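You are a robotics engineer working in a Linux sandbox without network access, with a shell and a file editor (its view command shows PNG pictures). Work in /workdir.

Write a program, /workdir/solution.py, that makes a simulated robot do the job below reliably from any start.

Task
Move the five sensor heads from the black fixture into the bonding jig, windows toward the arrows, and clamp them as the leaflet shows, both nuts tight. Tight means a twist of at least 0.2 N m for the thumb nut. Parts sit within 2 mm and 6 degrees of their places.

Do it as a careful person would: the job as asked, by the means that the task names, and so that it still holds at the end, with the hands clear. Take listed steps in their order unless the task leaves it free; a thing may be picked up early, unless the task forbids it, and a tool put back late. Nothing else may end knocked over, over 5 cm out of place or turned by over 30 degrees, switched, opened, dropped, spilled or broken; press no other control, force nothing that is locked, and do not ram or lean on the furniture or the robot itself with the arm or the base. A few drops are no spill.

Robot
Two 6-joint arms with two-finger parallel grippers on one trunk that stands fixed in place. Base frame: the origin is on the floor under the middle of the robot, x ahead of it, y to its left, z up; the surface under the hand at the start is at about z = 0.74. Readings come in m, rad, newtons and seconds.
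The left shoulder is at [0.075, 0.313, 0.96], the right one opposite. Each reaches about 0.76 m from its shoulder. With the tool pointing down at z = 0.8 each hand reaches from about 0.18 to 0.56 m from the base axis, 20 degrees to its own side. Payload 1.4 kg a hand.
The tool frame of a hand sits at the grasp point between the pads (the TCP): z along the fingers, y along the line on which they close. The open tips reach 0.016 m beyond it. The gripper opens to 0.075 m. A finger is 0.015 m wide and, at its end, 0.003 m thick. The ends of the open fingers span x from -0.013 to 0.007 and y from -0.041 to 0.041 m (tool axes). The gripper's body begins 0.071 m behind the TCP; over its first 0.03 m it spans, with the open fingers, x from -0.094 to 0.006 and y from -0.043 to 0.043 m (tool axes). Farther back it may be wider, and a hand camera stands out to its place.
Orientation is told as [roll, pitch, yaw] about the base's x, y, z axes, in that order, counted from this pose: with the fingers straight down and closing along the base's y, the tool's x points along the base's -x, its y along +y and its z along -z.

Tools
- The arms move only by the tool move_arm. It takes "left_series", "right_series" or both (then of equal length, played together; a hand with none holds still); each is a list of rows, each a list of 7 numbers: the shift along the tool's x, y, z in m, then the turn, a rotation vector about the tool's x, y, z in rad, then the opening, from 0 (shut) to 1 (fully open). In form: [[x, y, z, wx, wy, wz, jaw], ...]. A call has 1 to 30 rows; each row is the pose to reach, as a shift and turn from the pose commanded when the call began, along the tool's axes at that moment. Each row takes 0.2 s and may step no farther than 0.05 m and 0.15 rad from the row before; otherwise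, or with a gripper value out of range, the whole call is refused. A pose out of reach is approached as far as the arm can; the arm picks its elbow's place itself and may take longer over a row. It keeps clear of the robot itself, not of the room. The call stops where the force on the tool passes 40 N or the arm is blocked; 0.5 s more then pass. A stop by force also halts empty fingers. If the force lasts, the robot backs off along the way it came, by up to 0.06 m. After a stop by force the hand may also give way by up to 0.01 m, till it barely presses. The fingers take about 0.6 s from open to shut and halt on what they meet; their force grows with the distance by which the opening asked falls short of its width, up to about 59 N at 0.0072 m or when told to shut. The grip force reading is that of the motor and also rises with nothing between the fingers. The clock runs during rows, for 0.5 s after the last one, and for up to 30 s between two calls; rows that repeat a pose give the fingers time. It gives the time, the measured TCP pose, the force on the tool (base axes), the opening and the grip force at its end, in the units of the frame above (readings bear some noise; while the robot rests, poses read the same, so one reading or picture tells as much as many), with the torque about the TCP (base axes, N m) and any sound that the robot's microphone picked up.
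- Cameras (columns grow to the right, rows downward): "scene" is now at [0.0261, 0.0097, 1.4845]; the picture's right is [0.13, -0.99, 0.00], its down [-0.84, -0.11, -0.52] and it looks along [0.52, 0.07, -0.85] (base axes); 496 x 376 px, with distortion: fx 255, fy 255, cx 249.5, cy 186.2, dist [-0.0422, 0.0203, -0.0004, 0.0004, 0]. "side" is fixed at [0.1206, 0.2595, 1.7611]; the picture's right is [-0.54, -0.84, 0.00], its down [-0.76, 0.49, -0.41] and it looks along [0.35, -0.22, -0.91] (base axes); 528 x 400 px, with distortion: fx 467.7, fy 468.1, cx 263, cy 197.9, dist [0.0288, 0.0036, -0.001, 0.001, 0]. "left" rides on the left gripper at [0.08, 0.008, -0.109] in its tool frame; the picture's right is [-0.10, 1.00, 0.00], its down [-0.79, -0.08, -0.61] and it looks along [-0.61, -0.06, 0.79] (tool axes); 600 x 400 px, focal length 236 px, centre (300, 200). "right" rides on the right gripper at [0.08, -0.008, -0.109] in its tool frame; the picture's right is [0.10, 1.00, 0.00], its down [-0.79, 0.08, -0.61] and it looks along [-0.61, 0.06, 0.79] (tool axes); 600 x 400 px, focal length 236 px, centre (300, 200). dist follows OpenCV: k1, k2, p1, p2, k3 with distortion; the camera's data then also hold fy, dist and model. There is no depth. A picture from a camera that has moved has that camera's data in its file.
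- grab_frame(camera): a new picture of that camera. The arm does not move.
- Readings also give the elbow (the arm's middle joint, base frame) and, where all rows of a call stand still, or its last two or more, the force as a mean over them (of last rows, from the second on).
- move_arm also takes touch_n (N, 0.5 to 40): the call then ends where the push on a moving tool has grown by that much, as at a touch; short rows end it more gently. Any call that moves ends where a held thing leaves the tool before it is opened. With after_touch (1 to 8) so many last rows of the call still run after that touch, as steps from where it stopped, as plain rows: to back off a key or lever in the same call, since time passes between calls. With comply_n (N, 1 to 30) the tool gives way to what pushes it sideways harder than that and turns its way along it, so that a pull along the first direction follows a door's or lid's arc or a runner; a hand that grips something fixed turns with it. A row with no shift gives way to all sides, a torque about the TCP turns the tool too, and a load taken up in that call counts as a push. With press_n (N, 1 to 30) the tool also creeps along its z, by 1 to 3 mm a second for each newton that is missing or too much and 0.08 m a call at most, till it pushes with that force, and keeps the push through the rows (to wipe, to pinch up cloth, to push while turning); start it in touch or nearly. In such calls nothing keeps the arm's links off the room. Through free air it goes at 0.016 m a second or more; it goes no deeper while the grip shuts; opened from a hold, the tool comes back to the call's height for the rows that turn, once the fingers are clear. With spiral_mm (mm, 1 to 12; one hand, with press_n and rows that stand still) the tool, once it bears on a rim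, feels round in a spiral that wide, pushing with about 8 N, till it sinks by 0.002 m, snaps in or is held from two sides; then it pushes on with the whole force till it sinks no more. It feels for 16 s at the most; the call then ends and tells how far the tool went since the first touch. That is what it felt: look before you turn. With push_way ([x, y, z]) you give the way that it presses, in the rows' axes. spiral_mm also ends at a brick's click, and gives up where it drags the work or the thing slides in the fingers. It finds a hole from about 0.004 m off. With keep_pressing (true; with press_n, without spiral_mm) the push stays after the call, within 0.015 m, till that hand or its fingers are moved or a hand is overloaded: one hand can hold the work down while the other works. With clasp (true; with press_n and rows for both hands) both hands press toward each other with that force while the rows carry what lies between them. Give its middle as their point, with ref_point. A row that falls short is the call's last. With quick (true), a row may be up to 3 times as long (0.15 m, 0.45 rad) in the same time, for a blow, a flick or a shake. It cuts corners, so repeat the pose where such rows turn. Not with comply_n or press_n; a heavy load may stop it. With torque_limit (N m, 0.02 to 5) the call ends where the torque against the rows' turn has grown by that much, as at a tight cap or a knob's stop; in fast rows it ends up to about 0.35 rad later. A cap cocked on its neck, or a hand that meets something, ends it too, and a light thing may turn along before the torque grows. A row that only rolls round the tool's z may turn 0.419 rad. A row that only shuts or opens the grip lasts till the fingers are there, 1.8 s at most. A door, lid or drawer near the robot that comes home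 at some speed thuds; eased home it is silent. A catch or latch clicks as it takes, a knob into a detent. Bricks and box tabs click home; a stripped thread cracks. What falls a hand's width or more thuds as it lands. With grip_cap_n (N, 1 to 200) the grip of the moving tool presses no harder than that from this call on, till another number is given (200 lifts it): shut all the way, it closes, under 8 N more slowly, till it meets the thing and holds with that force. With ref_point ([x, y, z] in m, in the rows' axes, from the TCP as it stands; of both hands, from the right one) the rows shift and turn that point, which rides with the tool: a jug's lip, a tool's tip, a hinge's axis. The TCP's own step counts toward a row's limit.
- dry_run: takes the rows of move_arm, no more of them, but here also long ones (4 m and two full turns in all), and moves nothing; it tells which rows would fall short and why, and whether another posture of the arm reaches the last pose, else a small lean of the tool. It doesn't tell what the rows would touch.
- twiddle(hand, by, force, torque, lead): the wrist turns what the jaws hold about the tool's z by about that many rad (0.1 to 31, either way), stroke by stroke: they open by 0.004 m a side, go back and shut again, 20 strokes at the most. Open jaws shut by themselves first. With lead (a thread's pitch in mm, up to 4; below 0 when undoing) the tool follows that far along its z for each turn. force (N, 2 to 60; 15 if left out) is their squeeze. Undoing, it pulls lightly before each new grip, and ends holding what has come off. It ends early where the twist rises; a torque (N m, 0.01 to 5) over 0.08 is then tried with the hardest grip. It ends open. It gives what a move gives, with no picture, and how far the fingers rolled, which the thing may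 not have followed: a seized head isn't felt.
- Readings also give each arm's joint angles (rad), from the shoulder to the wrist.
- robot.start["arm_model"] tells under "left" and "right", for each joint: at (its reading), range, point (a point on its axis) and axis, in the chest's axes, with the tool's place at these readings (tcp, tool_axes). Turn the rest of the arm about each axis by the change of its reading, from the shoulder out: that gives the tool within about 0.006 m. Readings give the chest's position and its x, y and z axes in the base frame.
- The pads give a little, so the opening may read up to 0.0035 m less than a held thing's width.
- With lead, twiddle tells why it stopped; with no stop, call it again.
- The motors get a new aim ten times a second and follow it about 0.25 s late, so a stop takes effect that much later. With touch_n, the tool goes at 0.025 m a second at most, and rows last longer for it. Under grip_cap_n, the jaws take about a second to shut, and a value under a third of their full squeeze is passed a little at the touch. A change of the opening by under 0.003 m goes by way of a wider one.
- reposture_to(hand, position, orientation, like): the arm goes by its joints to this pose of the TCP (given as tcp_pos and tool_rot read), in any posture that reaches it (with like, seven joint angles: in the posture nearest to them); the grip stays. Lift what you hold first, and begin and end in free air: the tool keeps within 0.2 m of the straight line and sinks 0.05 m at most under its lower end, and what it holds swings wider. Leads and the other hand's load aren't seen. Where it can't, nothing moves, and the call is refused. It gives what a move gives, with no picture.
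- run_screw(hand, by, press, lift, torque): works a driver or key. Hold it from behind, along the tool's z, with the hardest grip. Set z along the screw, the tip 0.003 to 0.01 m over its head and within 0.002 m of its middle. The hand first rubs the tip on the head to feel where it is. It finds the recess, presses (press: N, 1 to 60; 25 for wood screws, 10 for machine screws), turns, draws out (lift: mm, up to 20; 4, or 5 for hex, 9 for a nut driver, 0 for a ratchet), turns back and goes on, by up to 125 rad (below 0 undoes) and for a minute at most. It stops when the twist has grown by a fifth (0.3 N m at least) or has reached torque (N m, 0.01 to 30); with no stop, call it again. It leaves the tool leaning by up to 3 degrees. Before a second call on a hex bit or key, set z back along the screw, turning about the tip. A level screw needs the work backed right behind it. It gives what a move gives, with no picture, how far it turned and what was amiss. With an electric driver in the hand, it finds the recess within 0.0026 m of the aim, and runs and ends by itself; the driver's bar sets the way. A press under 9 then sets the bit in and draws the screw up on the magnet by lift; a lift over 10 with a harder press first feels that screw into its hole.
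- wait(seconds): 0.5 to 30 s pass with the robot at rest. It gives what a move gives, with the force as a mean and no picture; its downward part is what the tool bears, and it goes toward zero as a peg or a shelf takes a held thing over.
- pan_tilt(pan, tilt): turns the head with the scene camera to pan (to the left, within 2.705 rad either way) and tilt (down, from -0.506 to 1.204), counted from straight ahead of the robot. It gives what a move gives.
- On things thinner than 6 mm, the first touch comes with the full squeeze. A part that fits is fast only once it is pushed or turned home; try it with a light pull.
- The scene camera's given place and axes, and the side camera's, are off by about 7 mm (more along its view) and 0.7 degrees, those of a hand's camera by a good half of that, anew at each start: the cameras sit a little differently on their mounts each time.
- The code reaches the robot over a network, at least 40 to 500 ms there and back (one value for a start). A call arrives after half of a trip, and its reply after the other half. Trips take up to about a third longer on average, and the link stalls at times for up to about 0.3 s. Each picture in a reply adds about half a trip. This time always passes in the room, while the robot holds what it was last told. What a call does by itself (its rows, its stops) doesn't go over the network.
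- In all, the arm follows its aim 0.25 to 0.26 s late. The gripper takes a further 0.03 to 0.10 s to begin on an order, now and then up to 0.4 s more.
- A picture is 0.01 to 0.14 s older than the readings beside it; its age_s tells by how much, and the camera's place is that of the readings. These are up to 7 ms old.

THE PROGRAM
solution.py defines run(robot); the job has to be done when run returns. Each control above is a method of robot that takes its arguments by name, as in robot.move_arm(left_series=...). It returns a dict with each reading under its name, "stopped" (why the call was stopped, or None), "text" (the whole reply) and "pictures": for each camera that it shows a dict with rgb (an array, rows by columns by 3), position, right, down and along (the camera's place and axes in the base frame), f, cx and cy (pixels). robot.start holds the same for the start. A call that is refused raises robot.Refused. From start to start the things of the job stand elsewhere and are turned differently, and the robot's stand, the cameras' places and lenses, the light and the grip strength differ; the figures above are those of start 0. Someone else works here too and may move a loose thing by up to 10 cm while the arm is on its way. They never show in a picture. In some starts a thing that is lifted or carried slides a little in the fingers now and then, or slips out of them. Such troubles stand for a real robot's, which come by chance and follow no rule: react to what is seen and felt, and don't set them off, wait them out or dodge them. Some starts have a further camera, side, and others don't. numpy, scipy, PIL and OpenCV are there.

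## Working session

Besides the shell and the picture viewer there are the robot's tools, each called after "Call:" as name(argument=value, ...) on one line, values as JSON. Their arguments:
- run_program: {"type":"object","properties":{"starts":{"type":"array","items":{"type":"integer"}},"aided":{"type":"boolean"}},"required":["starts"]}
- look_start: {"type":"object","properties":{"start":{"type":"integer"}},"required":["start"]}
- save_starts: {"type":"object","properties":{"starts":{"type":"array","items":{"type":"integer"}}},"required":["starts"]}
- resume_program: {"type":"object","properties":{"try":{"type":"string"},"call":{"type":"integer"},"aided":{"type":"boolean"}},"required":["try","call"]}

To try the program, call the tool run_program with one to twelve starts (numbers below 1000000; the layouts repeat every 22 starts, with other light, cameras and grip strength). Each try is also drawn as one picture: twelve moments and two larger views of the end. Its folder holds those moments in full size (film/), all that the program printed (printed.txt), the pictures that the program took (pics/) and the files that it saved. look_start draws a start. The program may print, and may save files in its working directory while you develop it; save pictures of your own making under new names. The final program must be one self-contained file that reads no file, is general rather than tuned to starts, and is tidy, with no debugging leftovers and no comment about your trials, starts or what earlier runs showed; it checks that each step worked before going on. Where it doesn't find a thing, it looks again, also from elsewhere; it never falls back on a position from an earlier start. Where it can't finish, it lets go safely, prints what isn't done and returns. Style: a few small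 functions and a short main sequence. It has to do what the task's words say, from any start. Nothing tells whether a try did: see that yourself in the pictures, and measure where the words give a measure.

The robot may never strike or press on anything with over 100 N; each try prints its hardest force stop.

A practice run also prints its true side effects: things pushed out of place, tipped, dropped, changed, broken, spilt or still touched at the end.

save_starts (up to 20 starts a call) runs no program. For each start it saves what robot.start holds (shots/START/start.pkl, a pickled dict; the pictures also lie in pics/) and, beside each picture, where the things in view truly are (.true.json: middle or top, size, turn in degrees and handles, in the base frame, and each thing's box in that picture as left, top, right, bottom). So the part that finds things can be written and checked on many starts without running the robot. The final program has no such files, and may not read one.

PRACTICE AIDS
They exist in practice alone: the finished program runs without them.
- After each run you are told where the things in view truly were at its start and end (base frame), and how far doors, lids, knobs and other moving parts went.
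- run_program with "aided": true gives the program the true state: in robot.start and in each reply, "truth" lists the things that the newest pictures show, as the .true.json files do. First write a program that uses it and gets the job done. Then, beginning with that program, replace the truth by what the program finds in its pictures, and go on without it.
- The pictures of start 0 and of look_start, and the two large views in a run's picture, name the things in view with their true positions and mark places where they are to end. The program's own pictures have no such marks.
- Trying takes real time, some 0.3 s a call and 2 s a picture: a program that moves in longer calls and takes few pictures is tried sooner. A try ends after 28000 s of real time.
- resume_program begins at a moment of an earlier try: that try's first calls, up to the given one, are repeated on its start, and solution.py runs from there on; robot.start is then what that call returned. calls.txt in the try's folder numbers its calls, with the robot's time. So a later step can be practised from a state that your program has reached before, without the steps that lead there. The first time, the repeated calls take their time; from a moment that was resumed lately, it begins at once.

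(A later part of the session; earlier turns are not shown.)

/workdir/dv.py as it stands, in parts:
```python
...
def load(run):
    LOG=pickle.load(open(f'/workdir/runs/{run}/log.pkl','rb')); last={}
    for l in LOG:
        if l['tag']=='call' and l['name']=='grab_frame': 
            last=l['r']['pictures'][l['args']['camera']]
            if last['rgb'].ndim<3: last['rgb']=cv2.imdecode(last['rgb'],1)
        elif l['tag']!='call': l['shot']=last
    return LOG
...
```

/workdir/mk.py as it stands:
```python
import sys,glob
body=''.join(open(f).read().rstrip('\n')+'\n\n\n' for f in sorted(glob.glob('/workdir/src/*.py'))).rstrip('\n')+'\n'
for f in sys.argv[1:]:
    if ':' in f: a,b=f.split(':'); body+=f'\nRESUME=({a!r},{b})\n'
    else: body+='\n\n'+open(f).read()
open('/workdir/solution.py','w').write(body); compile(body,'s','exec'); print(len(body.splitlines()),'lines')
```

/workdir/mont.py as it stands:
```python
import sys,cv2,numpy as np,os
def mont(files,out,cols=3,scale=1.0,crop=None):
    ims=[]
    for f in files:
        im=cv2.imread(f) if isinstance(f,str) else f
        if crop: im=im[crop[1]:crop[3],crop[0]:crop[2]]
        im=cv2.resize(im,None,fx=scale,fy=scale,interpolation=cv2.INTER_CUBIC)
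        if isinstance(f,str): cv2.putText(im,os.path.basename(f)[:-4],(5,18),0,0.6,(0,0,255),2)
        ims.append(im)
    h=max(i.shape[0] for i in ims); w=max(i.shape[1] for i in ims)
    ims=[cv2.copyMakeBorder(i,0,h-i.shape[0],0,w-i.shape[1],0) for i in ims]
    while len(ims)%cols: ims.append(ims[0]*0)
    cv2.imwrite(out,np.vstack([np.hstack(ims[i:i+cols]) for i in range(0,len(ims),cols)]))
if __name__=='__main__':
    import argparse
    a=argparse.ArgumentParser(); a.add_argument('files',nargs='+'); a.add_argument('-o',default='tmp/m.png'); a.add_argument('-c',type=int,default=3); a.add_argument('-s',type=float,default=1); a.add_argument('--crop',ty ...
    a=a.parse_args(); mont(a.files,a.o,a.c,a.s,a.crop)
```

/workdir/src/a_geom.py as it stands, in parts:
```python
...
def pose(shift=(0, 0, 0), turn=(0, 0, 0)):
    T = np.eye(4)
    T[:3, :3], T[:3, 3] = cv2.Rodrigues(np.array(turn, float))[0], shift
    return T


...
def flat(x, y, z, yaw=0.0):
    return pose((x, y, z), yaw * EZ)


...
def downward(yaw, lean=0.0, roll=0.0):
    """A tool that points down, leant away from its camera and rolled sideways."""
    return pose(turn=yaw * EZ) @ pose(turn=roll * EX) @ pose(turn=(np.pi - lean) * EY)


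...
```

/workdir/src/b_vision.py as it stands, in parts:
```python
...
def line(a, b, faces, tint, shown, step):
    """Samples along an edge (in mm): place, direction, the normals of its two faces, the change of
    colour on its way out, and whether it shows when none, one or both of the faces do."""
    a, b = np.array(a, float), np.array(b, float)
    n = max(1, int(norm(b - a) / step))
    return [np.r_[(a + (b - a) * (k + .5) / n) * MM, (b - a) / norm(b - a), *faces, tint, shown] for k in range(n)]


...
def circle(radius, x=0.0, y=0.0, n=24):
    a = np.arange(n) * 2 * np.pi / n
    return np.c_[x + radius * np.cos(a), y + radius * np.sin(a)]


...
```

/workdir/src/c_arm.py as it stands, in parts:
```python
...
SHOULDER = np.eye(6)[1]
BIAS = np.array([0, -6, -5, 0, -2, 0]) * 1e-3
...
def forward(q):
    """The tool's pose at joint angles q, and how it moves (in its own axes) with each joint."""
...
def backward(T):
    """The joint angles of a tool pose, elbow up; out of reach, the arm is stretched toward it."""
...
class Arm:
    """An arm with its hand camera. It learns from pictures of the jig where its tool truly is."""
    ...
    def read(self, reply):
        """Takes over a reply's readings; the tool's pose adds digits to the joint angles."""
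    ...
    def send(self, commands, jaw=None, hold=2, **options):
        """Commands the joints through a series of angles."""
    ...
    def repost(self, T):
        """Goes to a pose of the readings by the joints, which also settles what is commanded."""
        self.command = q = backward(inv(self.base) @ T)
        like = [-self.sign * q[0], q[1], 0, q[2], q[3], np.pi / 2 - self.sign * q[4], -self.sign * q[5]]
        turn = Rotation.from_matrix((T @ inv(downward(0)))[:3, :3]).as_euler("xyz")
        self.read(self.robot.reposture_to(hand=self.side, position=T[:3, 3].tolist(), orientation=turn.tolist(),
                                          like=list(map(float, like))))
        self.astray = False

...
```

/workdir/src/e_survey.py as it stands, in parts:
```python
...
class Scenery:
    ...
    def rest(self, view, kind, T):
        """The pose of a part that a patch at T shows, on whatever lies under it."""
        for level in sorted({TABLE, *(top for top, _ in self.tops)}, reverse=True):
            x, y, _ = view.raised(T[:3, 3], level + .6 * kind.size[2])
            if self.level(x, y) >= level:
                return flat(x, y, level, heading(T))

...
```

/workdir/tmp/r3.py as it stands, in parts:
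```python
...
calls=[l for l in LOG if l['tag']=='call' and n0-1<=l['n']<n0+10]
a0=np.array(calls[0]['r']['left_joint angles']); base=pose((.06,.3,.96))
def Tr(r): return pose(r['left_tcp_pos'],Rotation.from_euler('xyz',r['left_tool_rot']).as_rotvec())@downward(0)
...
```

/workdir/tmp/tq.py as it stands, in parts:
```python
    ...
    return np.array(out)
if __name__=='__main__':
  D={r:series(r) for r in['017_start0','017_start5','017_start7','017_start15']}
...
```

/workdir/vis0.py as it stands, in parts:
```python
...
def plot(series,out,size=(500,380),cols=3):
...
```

```bash
cd /workdir && cat lg.py lp.py lq.py dv.py tmp/v.py; ls runs | tail -30; ls runs/026_start0
```

```text
import sys
exec(open('dv.py').read())
L=load(sys.argv[1]); a,b=int(sys.argv[2]),int(sys.argv[3]); tags=sys.argv[4].split(',') if len(sys.argv)>4 else None
def f(v,k=''):
    if isinstance(v,np.ndarray):
        if v.shape==(4,4): return str(tw(v).round(1)) if k not in('tool',) else str((v[:3,3]*1000).round(1))
        return str((v*(1000 if k in('step',) else 1)).round(1))
    if isinstance(v,(float,np.floating)): return '%.2f'%(v*(1000 if k in('high','height','gap') else 1))
    return str(v)
for l in L:
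    if a<=l['n']<=b and l['tag'] not in('call','start','survey') and (tags is None or l['tag'] in tags):
        print(l['n'],l['tag'],' '.join(f'{k}={f(v,k)}' for k,v in l.items() if k not in('n','tag','shot','cam','before','kind','side')))
import sys
exec(open('dv.py').read())
L=load(sys.argv[1]); ns=[int(x) for x in sys.argv[2].split(',')]; K={k.name:k for k in(HEAD,PAD,NUT,BAR)}
box=eval(sys.argv[3]) if len(sys.argv)>3 else (90,64); sc=int(sys.argv[4]) if len(sys.argv)>4 else 5; ims=[]
for n in ns:
    ls=[l for l in L if l['n']==n and l['tag'] in('inhand','locate')]; lk=[l for l in L if l['n']==n and l['tag']=='look']
    if not ls: print('none',n); continue
    l=ls[-1]; hand=[solid(apply(lk[-1]['tool'],p)) for p in(*fingers(lk[-1]['gap']),PALM)]
    p=Picture(l['shot'],l['cam'],hand); T=l['T'] if l['T'] is not None else l['before']
    fin=np.vstack([dots(f[:8],.002) for f in fingers(lk[-1]['gap'])])[:0]
    tips=np.array([apply(lk[-1]['tool'],(7*MM,s*(lk[-1]['gap']/2+y),15.5*MM)) for s in(-1,1) for y in(0,.003)])
    ims.append(label(overlay(p,[(JIG_EDGES,np.eye(4)),(tips,np.eye(4)),(K[l['kind']].edges,T)],sc,box,gamma=.8),str(n)))
mont(ims,'tmp/a.png',max(1,1500//(box[0]*sc)))
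import sys
exec(open('dv.py').read())
L=load(sys.argv[1]); a,b=int(sys.argv[2]),int(sys.argv[3])
for l in L:
    if a<=l['n']<=b and l['tag']=='call' and l['name']!='grab_frame':
        s=[k for k in l['args'] if k.endswith('_series')]; side=s[0][:-7] if s else l['args'].get('hand','left')
        r=l['r']; j=np.array(r[side+'_joint angles'])[[0,1,3,4,5,6]]
        print(l['n'],side[0],len(l['args'][s[0]]) if s else l['name'],(j*1000).round().astype(int),(np.array(r[side+'_tcp_pos'])*1000).round(1),np.array(r[side+'_force']).round(1),'gap %.1f'%(r[side+'_finger_gap']*1000),(r['stopped'] or '')[:70])
import sys,pickle,time,glob,os; sys.path.insert(0,'/workdir')
from mont import mont
for f in sorted(glob.glob('/workdir/src/*.py')): exec(compile(open(f).read(),f,'exec'))
np.set_printoptions(precision=2,suppress=True,linewidth=200)
def camT(pic):
    R=np.array([pic['right'],pic['down'],pic['along']]).T
    u,_,v=np.linalg.svd(R); T=np.eye(4); T[:3,:3]=u@v; T[:3,3]=pic['position']; return T
def tw(T): return twist(T)/spread(1,1)
def overlay(pic,items,s=3,box=None,margin=MM,gamma=1):
    im=cv2.resize((255*(pic.rgb[...,::-1]/255)**gamma).astype(np.uint8),None,fx=s,fy=s,interpolation=cv2.INTER_CUBIC)
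    allp=[]
    for (E,T),col in zip(items,itertools.cycle([(0,0,255),(0,255,0),(255,0,255),(0,255,255)])):
        X=pic.showing(E,T,margin)[:,:3] if E.shape[1]>3 else E
        if len(X)==0: continue
        px=pic.project(apply(T,X))[0]; allp.append(px)
        for p in (px+.5)*s-.5:
            if np.abs(p).max()<9000: cv2.circle(im,(int(p[0]*16),int(p[1]*16)),14,col,-1,cv2.LINE_AA,4)
    if box:
        c=(allp[-1].min(0)+allp[-1].max(0))/2*s if allp else np.array([300,200])*s
        im=cv2.getRectSubPix(im,(box[0]*s,box[1]*s),(float(round(c[0]))+.5,float(round(c[1]))+.5))
    return im
def label(im,t): cv2.putText(im,t,(5,18),0,.55,(0,0,255),2); return im

def load(run):
    LOG=pickle.load(open(f'/workdir/runs/{run}/log.pkl','rb')); last={}
    for l in LOG:
        if l['tag']=='call' and l['name']=='grab_frame': 
            last=l['r']['pictures'][l['args']['camera']]
            if last['rgb'].ndim<3: last['rgb']=cv2.imdecode(last['rgb'],1)
        elif l['tag']!='call': l['shot']=last
    return LOG
def crop(rgb,c,w,h,s,gamma=1):
    im=cv2.getRectSubPix(np.ascontiguousarray(rgb[...,::-1]).astype(np.uint8),(w,h),(float(round(c[0]))-.5,float(round(c[1]))-.5))
    return (255*(cv2.resize(im,None,fx=s,fy=s,interpolation=cv2.INTER_CUBIC)/255.)**gamma).astype(np.uint8)

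def note(*a,**k): pass
import sys
exec(open('dv.py').read())
L=load(sys.argv[1]); ns=[int(x) for x in sys.argv[2].split(',')]; K={k.name:k for k in(HEAD,PAD,NUT,BAR)}; ims=[]
box=eval(sys.argv[3]) if len(sys.argv)>3 else None; sc=int(sys.argv[4]) if len(sys.argv)>4 else 2
for n in ns:
    ls=[l for l in L if l['n']==n and l['tag'] in('inhand','locate')]; lk=[l for l in L if l['n']==n and l['tag']=='look'][-1]
    p=Picture(lk['shot'],lk['cam'],[solid(apply(lk['tool'],p)) for p in(*fingers(lk['gap']),PALM)])
    im=overlay(p,[(JIG_EDGES,np.eye(4))]+[(K[l['kind']].edges,l['T']) for l in ls[-1:] if l['T'] is not None],sc,None,gamma=.8)
    if box: im=im[box[1]*sc:box[3]*sc,box[0]*sc:box[2]*sc].copy()
    ims.append(label(im,str(n)))
mont(ims,'tmp/a.png',max(1,1500//ims[0].shape[1]))
014_start35
014_start36
014_start37
014_start38
014_start39
014_start40
014_start41
014_start42
014_start43
015_start0
015_start5
016_start0
016_start5
016_start7
017_start0
017_start15
017_start5
017_start7
018_start7
019_start7
020_start7
021_start7
022_start7
023_start7
024_start7
025_start7
026_start0
026_start1
026_start15
026_start5
calls.txt
film
film.png
log.pkl
pics
printed.txt
solution.py
state_216.pkl
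state_255.pkl
state_48.pkl
```

```bash
cd /workdir && cat runs/026_start0/printed.txt | head -30; python3 lg.py 026_start0 0 330 plan,early,skip,depth,shut,held,gauge,contact,seated
```

```text
TROUBLE 154 the sensor head does not go into its seat
MISPLACED 297 sensor head [-8.16  2.02  4.89]
TROUBLE 320 the left arm stopped: stopped in row 5 (left hand): the held thing left the tool; the comm
TROUBLE 349 the sensor head does not come to rest on its seat
TROUBLE 380 the sensor head does not come to rest on its seat
TROUBLE 411 the sensor head does not come to rest on its seat
TROUBLE 439 the sensor head does not come to rest on its seat
TROUBLE 470 the sensor head does not come to rest on its seat
Traceback (most recent call last):
  File "solution.py", line 1294, in run
    try: _run(Spy(robot))
         ~~~~^^^^^^^^^^^^
  File "solution.py", line 1251, in run
    persist(bench, load, kind, seat)
    ~~~~~~~^^^^^^^^^^^^^^^^^^^^^^^^^
  File "solution.py", line 1236, in persist
    step(bench, *args)
    ~~~~^^^^^^^^^^^^^^
  File "solution.py", line 1219, in load
    insert(bench, move.arm, flat(*.7 * sum(below, np.zeros(2)), 0) @ move.target)
    ~~~~~~^^^^^^^^^^^^^^^^^^^^^^^^^^^^^^^^^^^^^^^^^^^^^^^^^^^^^^^^^^^^^^^^^^^^^^^
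  File "solution.py", line 1079, in insert
    gauge(bench, arm, entry)
    ~~~~~^^^^^^^^^^^^^^^^^^^
  File "solution.py", line 1069, in gauge
    raise Trouble(f"the {arm.held.kind.name} does not come to rest on its seat")
<run_path>.Trouble: the sensor head does not come to rest on its seat

38 early what=thumb nut at=[137.6  33.5 -12.   -0.    0.  178.9] now=3.59 later=4.12
43 early what=pressure pad at=[ 157.5 -186.3  -12.     0.    -0.     4.6] now=0.75 later=0.75
48 early what=clamp bar at=[124.5 265.5 -12.    0.    0.   74.5] now=5.50 later=5.50
54 plan what=sensor head at=[ 19.8 207.3  22.2  -0.   -0.  -89.7] arm=left grip=y0 l35 r0 a0 to=[  0.  -72.    3.8   0.    0.    0. ] cost=1.75
58 depth high=2.14 miss=[ 0.6 -1.1  2.2 -0.8 -1.4 -0.2]
62 depth high=-1.43 miss=[-0.9 -0.  -1.1 -0.8 -1.3  0.6]
63 shut gap=12.10 force=23.70
64 held miss=[-1.4 -0.3 -1.1 -1.3 -1.2 -0.6] fixed=True
73 gauge high=-0.34 miss=[-0.1 -0.4 -0.2  1.3 -0.6  0.3]
82 contact high=3.55 miss=[ 0.4 -0.3  3.5  0.2 -0.6  0.1]
89 contact high=2.20 miss=[-0.9 -0.3  2.2  0.2 -0.2 -0. ]
96 contact high=1.98 miss=[ 0.7 -0.   2.   0.3 -0.7  0.1]
103 gauge high=0.05 miss=[ 1.9 -2.3  0.2  1.  -0.8  0.5]
115 contact high=1.23 miss=[-0.3  0.4  1.2  0.7 -0.2 -0.2]
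127 contact high=1.95 miss=[-0.3  0.9  1.9  0.7 -0.1  0. ]
134 contact high=0.91 miss=[-0.8  0.2  0.9  0.3 -0.2  0.2]
143 contact high=1.32 miss=[-1.2  0.2  1.3  0.3 -0.1  0. ]
153 contact high=2.03 miss=[ 1.1  0.1  2.   0.4 -0.7 -0.1]
165 plan what=sensor head at=[-156.     4.5  -12.     0.     0.   -41.3] arm=right grip=y0 l20 r0 a0 to=[  0.  -72.    3.8   0.    0.    0. ] cost=0.36
175 depth high=-1.85 miss=[-1.6  0.2 -1.4 -0.4  0.2 -1.5]
182 depth high=2.94 miss=[ 0.6 -0.9  2.9 -0.4  0.5 -2. ]
186 depth high=0.46 miss=[ 0.   0.1  0.5 -0.4  0.5 -0.9]
187 shut gap=12.10 force=23.50
188 held miss=[-0.6  0.2  0.9 -0.8  0.5 -2.1] fixed=True
197 gauge high=-1.03 miss=[ 0.7  0.4 -0.9  2.1 -0.5  0.2]
210 contact high=0.23 miss=[-0.6 -0.2  0.2  0.6 -0.7 -0.1]
216 seated what=sensor head miss=[ 0.1 -0.2 -0.4] turn=-0.16
222 plan what=sensor head at=[ 19.7 246.5  22.2  -0.    0.  -90. ] arm=left grip=y0 l25 r0 a0 to=[  0.  -36.    3.8   0.    0.    0. ] cost=0.66
228 depth high=2.89 miss=[ 1.9 -1.4  2.3  0.3 -0.7 -0.1]
232 depth high=-0.91 miss=[ 0.7 -0.2 -1.3 -0.4 -0.6 -0.6]
233 shut gap=12.10 force=23.90
234 held miss=[-0.2 -0.2 -0.7 -0.7 -0.7 -1.5] fixed=False
242 gauge high=-0.14 miss=[-0.4 -0.1 -0.1  0.9 -0.3 -0. ]
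249 contact high=-0.07 miss=[-0.5  0.1 -0.1 -0.2  0.   0. ]
255 seated what=sensor head miss=[ 0.  -0.  -0.6] turn=-1.23
260 plan what=sensor head at=[ 19.7 285.9  22.2  -0.    0.  -90.3] arm=left grip=y0 l20 r0 a0 to=[0.  0.  3.8 0.  0.  0. ] cost=0.37
266 depth high=2.22 miss=[ 0.3 -0.9  2.3 -0.1 -0.8  0.2]
270 depth high=0.09 miss=[-0.1 -0.2  0.1 -0.6 -0.8 -0.6]
271 shut gap=12.10 force=23.00
272 held miss=[-0.1 -0.1 -0.1 -0.7 -0.7 -1.5] fixed=False
281 gauge high=-0.04 miss=[-0.2 -0.   0.   0.9 -0.2  0.1]
291 contact high=0.06 miss=[-0.5  0.   0.1 -0.2 -0.2 -0.1]
297 seated what=sensor head miss=[-8.2  2.   4.9] turn=2.36
300 plan what=sensor head at=[-8.2  2.   8.7  0.   0.   2.4] arm=left grip=y0 l20 r0 a0 to=[0.  0.  3.8 0.  0.  0. ] cost=0.11
310 depth high=-4.15 miss=[-2.  -1.5 -3.7  2.2  0.8  6.2]
317 depth high=0.04 miss=[ 1.   1.1 -0.4  0.3  1.  -0.3]
318 shut gap=11.90 force=24.10
319 held miss=[ 1.1 -0.1 -0.3  0.6  1.   0.1] fixed=True
327 plan what=sensor head at=[ 22.6 326.6  22.2   0.    0.  -90.8] arm=left grip=y0 l20 r0 a0 to=[0.  0.  3.8 0.  0.  0. ] cost=0.41
```

View /workdir/runs/026_start0/film.png

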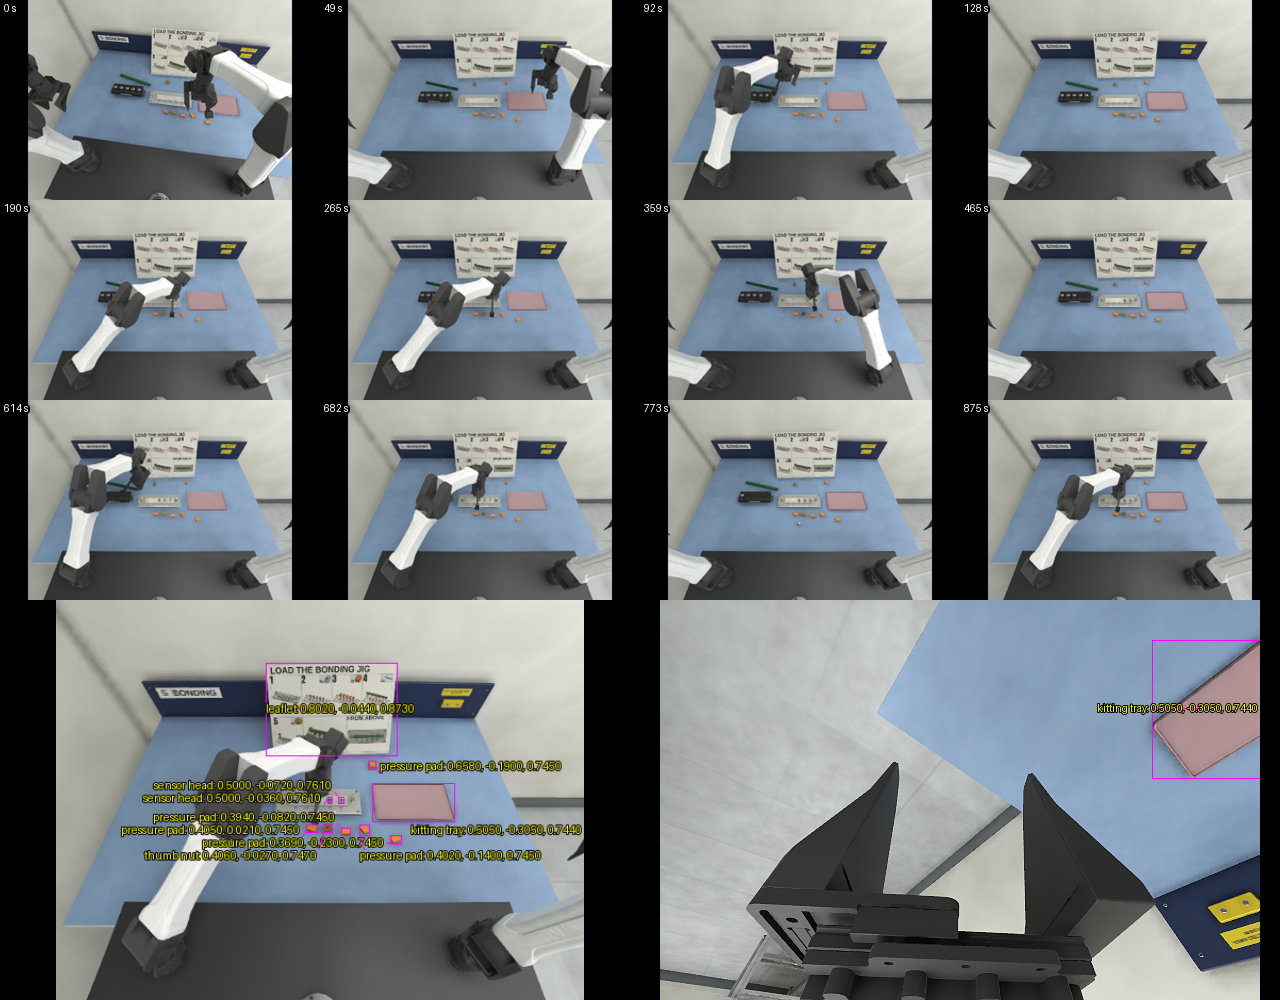

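```bash
cd /workdir && python3 lg.py 026_start0 290 298 look,locate; python3 lp.py 026_start0 214,216,253,255,295,297 '(80,60)' 6
```

```text
291 look tool=[-1.9  0.4 25.7] gap=11.90 fixed=True share=0.92 count=305
295 look tool=[-2.5 10.9 77.3] gap=75.10 fixed=True share=0.92 count=233
295 locate T=[  -8.2    0.5    3.8   -0.     0.  -179.1] share=0.81
297 look tool=[ 0.4  6.  58.1] gap=75.10 fixed=True share=0.93 count=330
297 locate T=[-0.5  0.3  3.8  0.   0.   2.4] share=0.88
```

View /workdir/tmp/a.png

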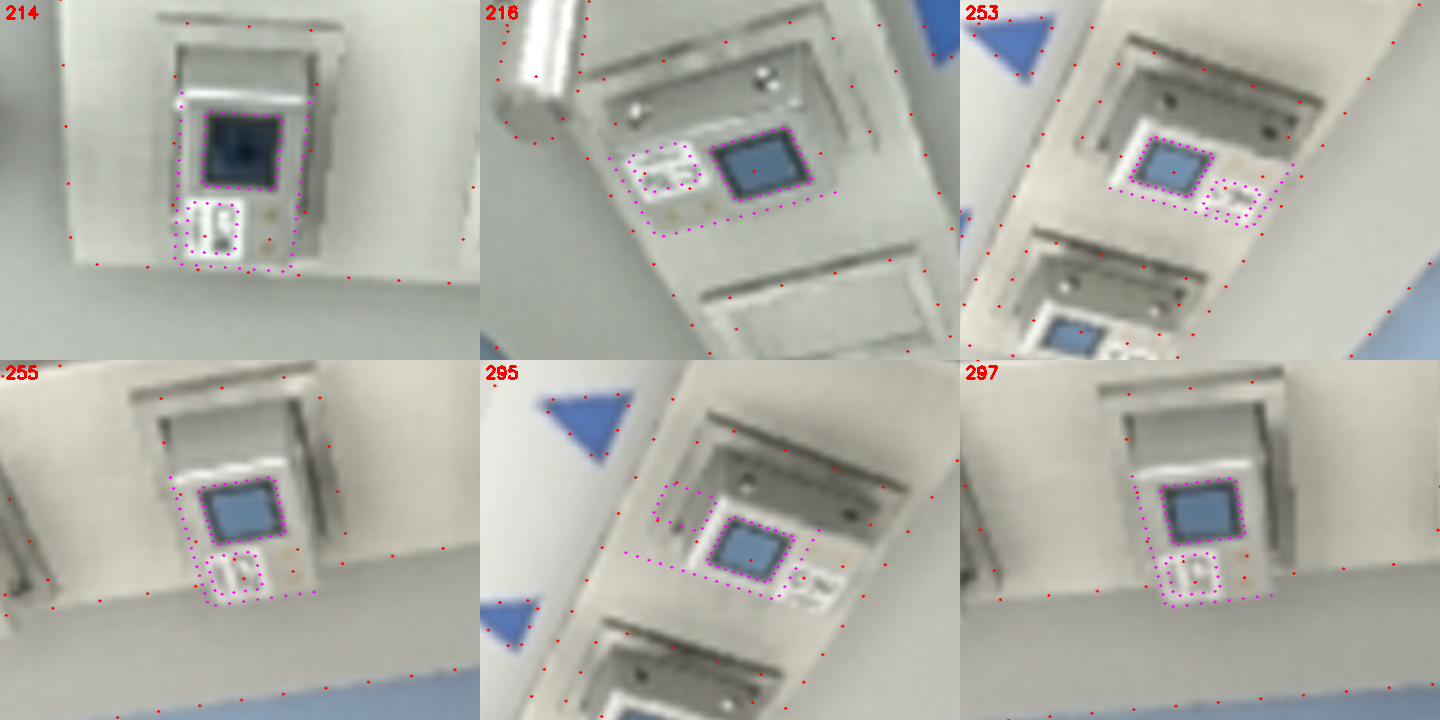

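```bash
cd /workdir && python3 lg.py 026_start0 64 97 line,inhand,gauge,contact; python3 lq.py 026_start0 64 97; python3 lp.py 026_start0 71,73,80,82,89,96,103,115,127,134,143,153 '(70,56)' 5
```

```text
68 inhand T=[  1.1 -78.1  18.1  -1.1  -0.8  -1.1] share=0.79 moved=[-0.  -0.1 -0.1  0.  -0.2  0. ]
68 line off=7.70 step=[  0.    0.    0.   14.2 -38.5 -12.4] height=12.13
71 inhand T=[  3.1 -71.1  18.6   0.4  -1.6   0.3] share=0.80 moved=[-0.  -0.1 -0.1  0.  -0.2  0. ]
71 line off=0.67 step=[ 0.   0.   0.   1.4 -2.  -2.9] height=12.59
73 inhand T=[ -0.1 -67.9   5.6   1.3  -0.6   0.3] share=0.79 moved=[-0.  -0.1 -0.1  0.  -0.1  0.1]
73 gauge high=-0.34 miss=[-0.1 -0.4 -0.2  1.3 -0.6  0.3]
75 inhand T=[  1.5 -70.3  15.7   0.6  -1.1   0.4] share=0.81 moved=[-0.   0.  -0.   0.   0.1  0.1]
75 line off=12.24 step=[  0.    0.    0.  -14.1  13.2   1.1] height=9.72
78 inhand T=[  2.9 -74.9  16.   -0.5  -1.4   0.1] share=0.81 moved=[-0.  -0.  -0.   0.1  0.  -0. ]
78 line off=1.66 step=[ 0.  -0.   0.   2.4  0.3  0.8] height=10.08
80 inhand T=[  2.4 -74.5  15.7  -0.4  -1.3   0. ] share=0.81 moved=[-0. -0. -0.  0. -0. -0.]
80 line off=0.24 step=[ 0.   0.   0.  -0.1  0.1  0.2] height=9.72
82 inhand T=[  0.4 -72.3   7.4   0.2  -0.6   0.1] share=0.79 moved=[-0.   0.  -0.   0.   0.1  0.1]
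82 contact high=3.55 miss=[ 0.4 -0.3  3.5  0.2 -0.6  0.1]
84 inhand T=[  1.8 -73.7  12.2  -0.1  -1.    0.1] share=0.79 moved=[-0.   0.  -0.   0.   0.1  0.1]
84 line off=2.87 step=[ 0.  -0.   0.   4.   3.3  0.7] height=6.23
87 inhand T=[  0.6 -73.8  12.   -0.2  -0.6  -0. ] share=0.79 moved=[-0.   0.  -0.   0.   0.1  0. ]
87 line off=0.89 step=[ 0.   0.   0.   0.  -1.6  0.3] height=6.09
89 inhand T=[ -0.9 -72.3   6.    0.2  -0.2  -0. ] share=0.79 moved=[-0.   0.  -0.   0.   0.2  0.1]
89 contact high=2.20 miss=[-0.9 -0.3  2.2  0.2 -0.2 -0. ]
91 inhand T=[  2.2 -75.3  18.2  -0.6  -1.2  -0. ] share=0.81 moved=[-0. -0. -0.  0. -0.  0.]
91 line off=4.37 step=[ 0.   0.   0.  -5.6 -6.   2. ] height=12.24
94 inhand T=[  3.6 -75.1  18.4  -0.6  -1.5   0.1] share=0.81 moved=[-0.  -0.  -0.   0.   0.1  0. ]
94 line off=0.56 step=[ 0.   0.   0.  -1.1  0.1  2. ] height=12.46
96 inhand T=[  0.7 -72.    5.8   0.3  -0.7   0.1] share=0.77 moved=[-0.   0.  -0.   0.1  0.1  0. ]
96 contact high=1.98 miss=[ 0.7 -0.   2.   0.3 -0.7  0.1]
65 l 7 [   70   890  1246   955   998 -1454] [525.6 214.1 807.8] [ 1.2 -0.3 -2.1] gap 11.9 
66 l 15 [ 513  796 1340  443 1541  -61] [528.2  34.5 837.4] [-8.   4.  -0.4] gap 11.9 
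67 l 15 [ 777 1129  890  691 1977  695] [497.6 -74.  790.3] [ 1.2 -1.8  2.2] gap 11.9 
69 l 2 [ 775 1131  887  702 2009  705] [499.9 -68.8 791.7] [-2.2  2.3 -1.5] gap 11.9 
70 l 2 [ 777 1129  890  703 2014  703] [499.  -68.3 791.7] [ 1.  -1.5  0.3] gap 11.9 
72 l 7 [ 777 1154  888  705 2014  703] [496.5 -64.5 778.2] [-2.7  2.3  3.2] gap 11.9 
74 l 6 [ 778 1133  890  703 2014  705] [498.4 -68.1 789. ] [ 3.8 -4.1 -2.5] gap 11.9 
76 l 2 [ 777 1134  888  686 2004  705] [500.8 -71.9 789.3] [ 0.5  0.2 -0.5] gap 11.9 
77 l 2 [ 777 1133  892  684 2000  705] [500.1 -71.5 788.7] [ 2.9 -3.8 -0.6] gap 11.9 
79 l 2 [ 778 1134  892  688 2000  705] [499.2 -71.6 788.5] [-0.5  0.7 -1.3] gap 11.9 
81 l 7 [ 778 1150  894  686 2002  705] [497.1 -69.4 779.3] [-1.8  1.3  2. ] gap 11.9 
83 l 6 [ 775 1141  887  688 2000  705] [500.  -70.3 785.7] [-1.2  0.  -3.6] gap 11.9 
85 l 2 [ 775 1140  890  695 1995  705] [497.4 -69.5 784.6] [ 2.  -2.4 -0.2] gap 11.9 
86 l 2 [ 775 1141  888  693 1995  705] [498.3 -70.3 785. ] [-0.1 -0.5 -1.1] gap 11.9 
88 l 6 [ 777 1152  894  691 1995  705] [496.3 -68.6 778.2] [ 1.5 -1.8  2.4] gap 11.9 
90 l 6 [ 775 1127  890  691 1995  705] [500.2 -71.3 791.5] [ 2.  -2.1 -3. ] gap 11.9 
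92 l 2 [ 777 1126  895  682 2002  705] [501.  -71.7 791.9] [ 4.9 -6.1 -1.5] gap 11.9 
93 l 2 [ 775 1126  897  682 2000  705] [501.3 -70.9 791.4] [ 5.1 -6.2 -1. ] gap 11.9 
95 l 7 [ 775 1154  892  684 2002  705] [498.3 -68.4 777.8] [-5.6  7.   2.9] gap 11.9 
97 l 6 [ 775 1138  888  682 2000  705] [501.2 -71.4 787.6] [-0.1  0.9 -2.6] gap 11.9 
```

View /workdir/tmp/a.png

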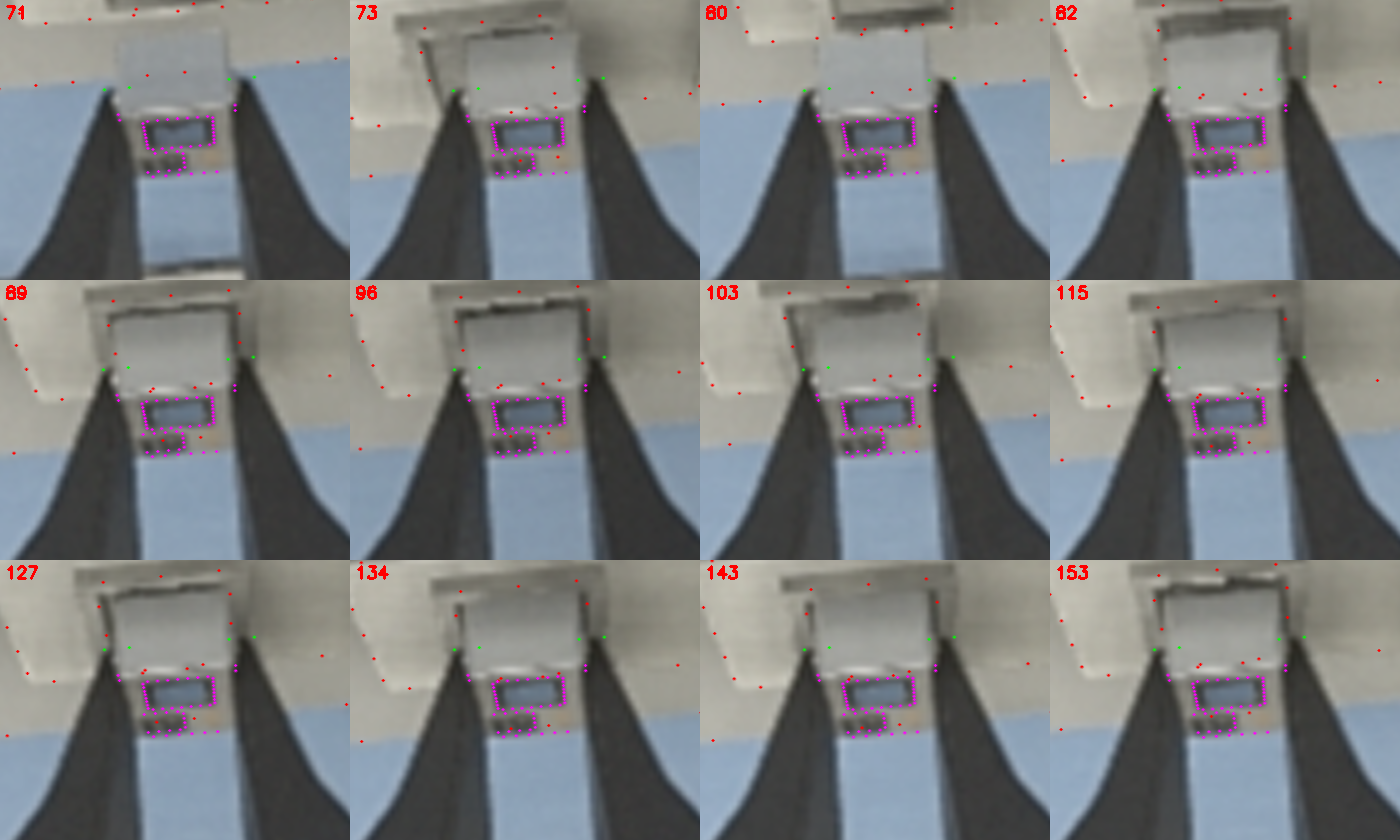

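```bash
cd /workdir && cat > tmp/lag.py <<'E'
exec(open('dv.py').read())
def chain(run):
    L=pickle.load(open(f'/workdir/runs/{run}/log.pkl','rb')); cmd={}; q={}; out=[]
    for i,l in enumerate(L):
        if l['tag']!='call' or l['name']=='grab_frame' or 'left_joint angles' not in l['r']: continue
        r=l['r']; a=l['args']
        for side,s in(('left',1),('right',-1)):
            base=pose((.06,.3*s,.96)); j=np.array(r[side+'_joint angles']); qq=np.array([-s*j[0],j[1],j[3],j[4],-s*(j[5]-np.pi/2),-s*j[6]])
            if l['name']=='reposture_to' and a['hand']==side:
                cmd[side]=pose(a['position'],Rotation.from_euler('xyz',a['orientation']).as_rotvec())@downward(0)
            if side+'_series' in a and side in cmd:
                rows=[backward(inv(base)@cmd[side]@pose(x[:3],x[3:6])) for x in a[side+'_series']]
                c0=backward(inv(base)@cmd[side]); x=a[side+'_series'][-1]; cmd[side]=cmd[side]@pose(x[:3],x[3:6])
                nxt=[m['tag'] for m in L[i+1:i+6] if m['n']==l['n']+1 and m['tag']!='call']
                out.append(dict(n=l['n'],side=side,rows=np.array(rows),c0=c0,q0=q.get(side),q=qq,nxt=nxt,gap=r[side+'_finger_gap']))
                if r['stopped']: cmd.pop(side)
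            q[side]=qq
    return out
if __name__=='__main__':
  import matplotlib; matplotlib.use('Agg'); import matplotlib.pyplot as plt
  fig,ax=plt.subplots(2,4,figsize=(15,7)); 
  for k,run in enumerate(['017_start0','017_start5','017_start7','017_start15','026_start0','026_start1','026_start15']):
    A=ax.flat[k]; A.set_title(run)
    for o in chain(run):
        R=o['rows']; d=np.ptp(R,axis=0)
        if len(R)>3 and d[1]>.004 and np.delete(d,1).max()<.0015:
            up=R[-1,1]<R[0,1]
            if up or 'depth' in o['nxt']:
                A.plot(np.hypot(*forward(o['q'])[0][:2,3]),(R[-1,1]-o['q'][1]+.006)*1000,'^' if up else 'v',color='b' if o['side']=='left' else 'r')
    A.grid()
  plt.savefig('tmp/a.png',dpi=90)
E
python3 tmp/lag.py
```

```text
Traceback (most recent call last):
  File "/workdir/tmp/lag.py", line 20, in <module>
    import matplotlib; matplotlib.use('Agg'); import matplotlib.pyplot as plt
    ^^^^^^^^^^^^^^^^^
ModuleNotFoundError: No module named 'matplotlib'
```

```bash
cd /workdir && cat > tmp/plot.py <<'E'
import cv2,numpy as np
def plot(series,title='',size=(370,300),xr=None,yr=None):
    W,H=size; im=np.full((H,W,3),255,np.uint8); P=np.vstack([np.array(s[0]).reshape(-1,2) for s in series])
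    xr=xr or (P[:,0].min(),P[:,0].max()+1e-9); yr=yr or (P[:,1].min(),P[:,1].max()+1e-9)
    f=lambda p:(int(40+(p[0]-xr[0])/(xr[1]-xr[0])*(W-50)),int(H-20-(p[1]-yr[0])/(yr[1]-yr[0])*(H-40)))
    for v in np.linspace(*yr,7): cv2.line(im,f((xr[0],v)),f((xr[1],v)),(220,220,220)); cv2.putText(im,'%.3g'%v,(0,f((0,v))[1]+4),0,.35,(0,0,0))
    for v in np.linspace(*xr,5): cv2.line(im,f((v,yr[0])),f((v,yr[1])),(220,220,220)); cv2.putText(im,'%.3g'%v,(f((v,0))[0]-12,H-5),0,.35,(0,0,0))
    for s in series:
        pts=np.array(s[0]).reshape(-1,2)
        for p in pts: cv2.circle(im,f(p),2,s[1],-1)
        if len(s)>2:
            for a,b in zip(pts,pts[1:]): cv2.line(im,f(a),f(b),s[1])
    cv2.putText(im,title,(45,13),0,.45,(0,0,0)); return im
E
python3 - <<'E'
import re
s=open('/workdir/tmp/lag.py').read()
s=s[:s.index("if __name__")]
open('/workdir/tmp/lag.py','w').write(s)
E
cat > tmp/lag2.py <<'E'
exec(open('tmp/lag.py').read()); exec(open('tmp/plot.py').read())
ims=[]
for k,run in enumerate(['017_start0','017_start5','017_start7','017_start15','026_start0','026_start1','026_start15']):
    S={'left':[],'right':[]}
    for o in chain(run):
        R=o['rows']; d=np.ptp(R,axis=0)
        if len(R)>3 and d[1]>.004 and np.delete(d,1).max()<.0015:
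            up=R[-1,1]<R[0,1]
            if up or 'depth' in o['nxt']:
                S[o['side']].append((np.hypot(*forward(o['q'])[0][:2,3]),(R[-1,1]-o['q'][1]+.006)*1000))
    ims.append(plot([(S['left'],(255,0,0)),(S['right'],(0,0,255))],run,xr=(.25,.65),yr=(-60,60)))
mont(ims,'tmp/a.png',4)
E
python3 tmp/lag2.py
```

```text
(no output)
```

View /workdir/tmp/a.png

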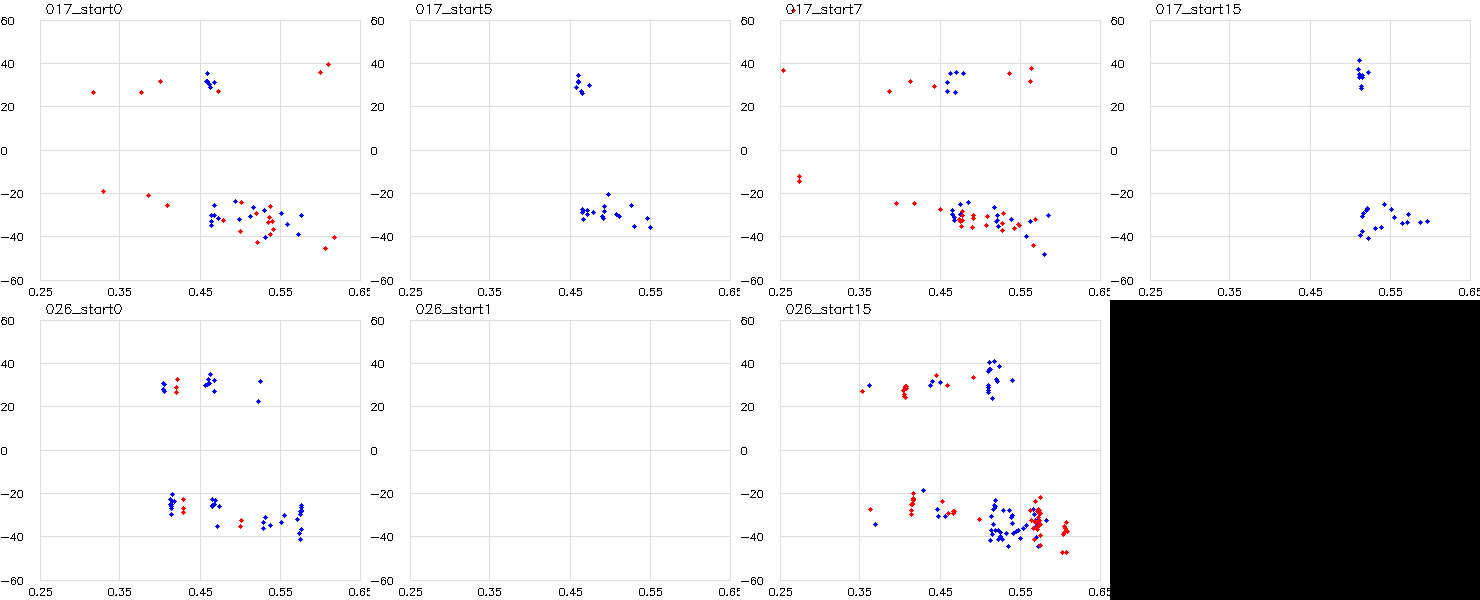

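```bash
cd /workdir && cat > probes_s1.py <<'E'
def run(robot):
    arm=Arm(robot,'left'); out=[]
    rng=np.random.default_rng(0)
    for r,lean in((.40,.2),(.50,.35),(.58,.6)):
        T=pose((.06+r*np.cos(.25),.3+r*np.sin(.25),.84))@downward(.25,lean); arm.repost(T); home=arm.command.copy(); arm.rest=arm.link+BIAS
        top=arm.link[1]-.02
        for name in('ramp','step','two','three','dither','pull'):
            for k in range(6):
                arm.send([arm.rest*(1-SHOULDER)+SHOULDER*(top-.065*r+BIAS[1])]); arm.rest[1]=arm.link[1]+BIAS[1]; arm.send([arm.rest],hold=0)
                step=(.010+.0012*k)/r; d=.062*r; q0=arm.q.copy(); hold=2
                if name=='ramp': leads=d+np.linspace(0,step,2+int(step/.007))[1:]
                if name=='step': leads=np.array([d+step*.7])
                if name=='two': leads=d+step*np.array([.4,.8])
                if name=='three': leads=d+step*np.array([.3,.6,.9])
                if name=='dither':
                    leads=d+np.linspace(0,step,8)[1:]; leads=np.r_[leads,leads[-1],leads[-1],leads[-1]]+np.array([1,-1]*5)*.012-.004; hold=0
                if name=='pull': leads=np.r_[d+step*np.array([.5,1.]),step]; hold=0
                arm.send(arm.rest+leads[:,None]*SHOULDER,hold=hold); out.append((r,name,step,arm.q-q0))
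        # taps
        for amp in(.06,.07,.08,.09,.1,.11):
            for k in range(3):
                q0=arm.q.copy(); arm.rest[1]=arm.link[1]+BIAS[1]; arm.send(arm.rest+np.array([amp*r,0])[:,None]*SHOULDER,hold=0); out.append((r,'tap',amp,arm.q-q0))
    pickle.dump(out,open('out.pkl','wb'))
E
python3 mk.py probes_s1.py harness.py
```

```text
1321 lines
```

Call:
run_program(starts=[0,15], aided=true)

```text
start 0: the program ran to its end; ended at 528 s after 381 calls; force stops 0; side effects: none; picture: runs/027_start0/film.png
truly, at the start (base frame, m): sensor head middle [0.52, 0.363, 0.779], turned -90.0 degrees; pressure pad middle [0.369, -0.23, 0.745], turned -71.0 degrees; sensor head middle [0.52, 0.324, 0.779], turned -90.0 degrees; pressure pad middle [0.394, -0.082, 0.745], turned 91.0 degrees; sensor head middle [0.52, 0.285, 0.779], turned -90.0 degrees; pressure pad middle [0.405, 0.021, 0.745], turned -106.0 degrees; sensor head middle [0.52, 0.246, 0.779], turned -90.0 degrees; pressure pad middle [0.658, -0.19, 0.745], turned 4.0 degrees; sensor head middle [0.52, 0.207, 0.779], turned -90.0 degrees; pressure pad middle [0.402, -0.14, 0.745], turned -145.0 degrees; clamp bar middle [0.625, 0.264, 0.745], turned 75.0 degrees; thumb nut middle [0.638, 0.033, 0.747], turned 29.0 degrees; thumb nut middle [0.406, -0.027, 0.747], turned -137.0 degrees; kitting tray middle [0.505, -0.305, 0.744], turned -90.0 degrees
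truly, at the end (base frame, m): sensor head middle [0.52, 0.363, 0.779], turned -90.0 degrees; pressure pad middle [0.369, -0.23, 0.745], turned -71.0 degrees; sensor head middle [0.52, 0.324, 0.779], turned -90.0 degrees; pressure pad middle [0.394, -0.082, 0.745], turned 91.0 degrees; sensor head middle [0.52, 0.285, 0.779], turned -90.0 degrees; pressure pad middle [0.405, 0.021, 0.745], turned -106.0 degrees; sensor head middle [0.52, 0.246, 0.779], turned -90.0 degrees; pressure pad middle [0.658, -0.19, 0.745], turned 4.0 degrees; sensor head middle [0.52, 0.207, 0.779], turned -90.0 degrees; pressure pad middle [0.402, -0.14, 0.745], turned -145.0 degrees; clamp bar middle [0.625, 0.264, 0.745], turned 75.0 degrees; thumb nut middle [0.638, 0.033, 0.747], turned 29.0 degrees; thumb nut middle [0.406, -0.027, 0.747], turned -137.0 degrees; kitting tray middle [0.505, -0.305, 0.744], turned -90.0 degrees

start 15: the program ran to its end; ended at 459 s after 381 calls; force stops 0; side effects: none; picture: runs/027_start15/film.png
truly, at the start (base frame, m): sensor head middle [0.57, 0.413, 0.779], turned -90.0 degrees; pressure pad middle [0.44, -0.444, 0.745], turned 139.0 degrees; sensor head middle [0.57, 0.374, 0.779], turned -90.0 degrees; pressure pad middle [0.549, -0.364, 0.749], turned 7.0 degrees; sensor head middle [0.57, 0.335, 0.779], turned -90.0 degrees; pressure pad middle [0.416, -0.26, 0.745], turned 54.0 degrees; sensor head middle [0.57, 0.296, 0.779], turned -90.0 degrees; pressure pad middle [0.402, -0.117, 0.745], turned 119.0 degrees; sensor head middle [0.57, 0.257, 0.779], turned -90.0 degrees; pressure pad middle [0.413, -0.01, 0.745], turned -166.0 degrees; clamp bar middle [0.428, 0.233, 0.745], turned 55.0 degrees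; thumb nut middle [0.658, 0.014, 0.747], turned 16.0 degrees; thumb nut middle [0.707, -0.264, 0.747], turned 114.0 degrees; kitting tray middle [0.555, -0.255, 0.744], turned -90.0 degrees
truly, at the end (base frame, m): sensor head middle [0.57, 0.413, 0.779], turned -90.0 degrees; pressure pad middle [0.44, -0.444, 0.745], turned 139.0 degrees; sensor head middle [0.57, 0.374, 0.779], turned -90.0 degrees; pressure pad middle [0.549, -0.364, 0.749], turned 7.0 degrees; sensor head middle [0.57, 0.335, 0.779], turned -90.0 degrees; pressure pad middle [0.416, -0.26, 0.745], turned 54.0 degrees; sensor head middle [0.57, 0.296, 0.779], turned -90.0 degrees; pressure pad middle [0.402, -0.117, 0.745], turned 119.0 degrees; sensor head middle [0.57, 0.257, 0.779], turned -90.0 degrees; pressure pad middle [0.413, -0.01, 0.745], turned -166.0 degrees; clamp bar middle [0.428, 0.233, 0.745], turned 55.0 degrees; thumb nut middle [0.658, 0.014, 0.747], turned 16.0 degrees; thumb nut middle [0.707, -0.264, 0.747], turned 114.0 degrees; kitting tray middle [0.555, -0.255, 0.744], turned -90.0 degrees
```

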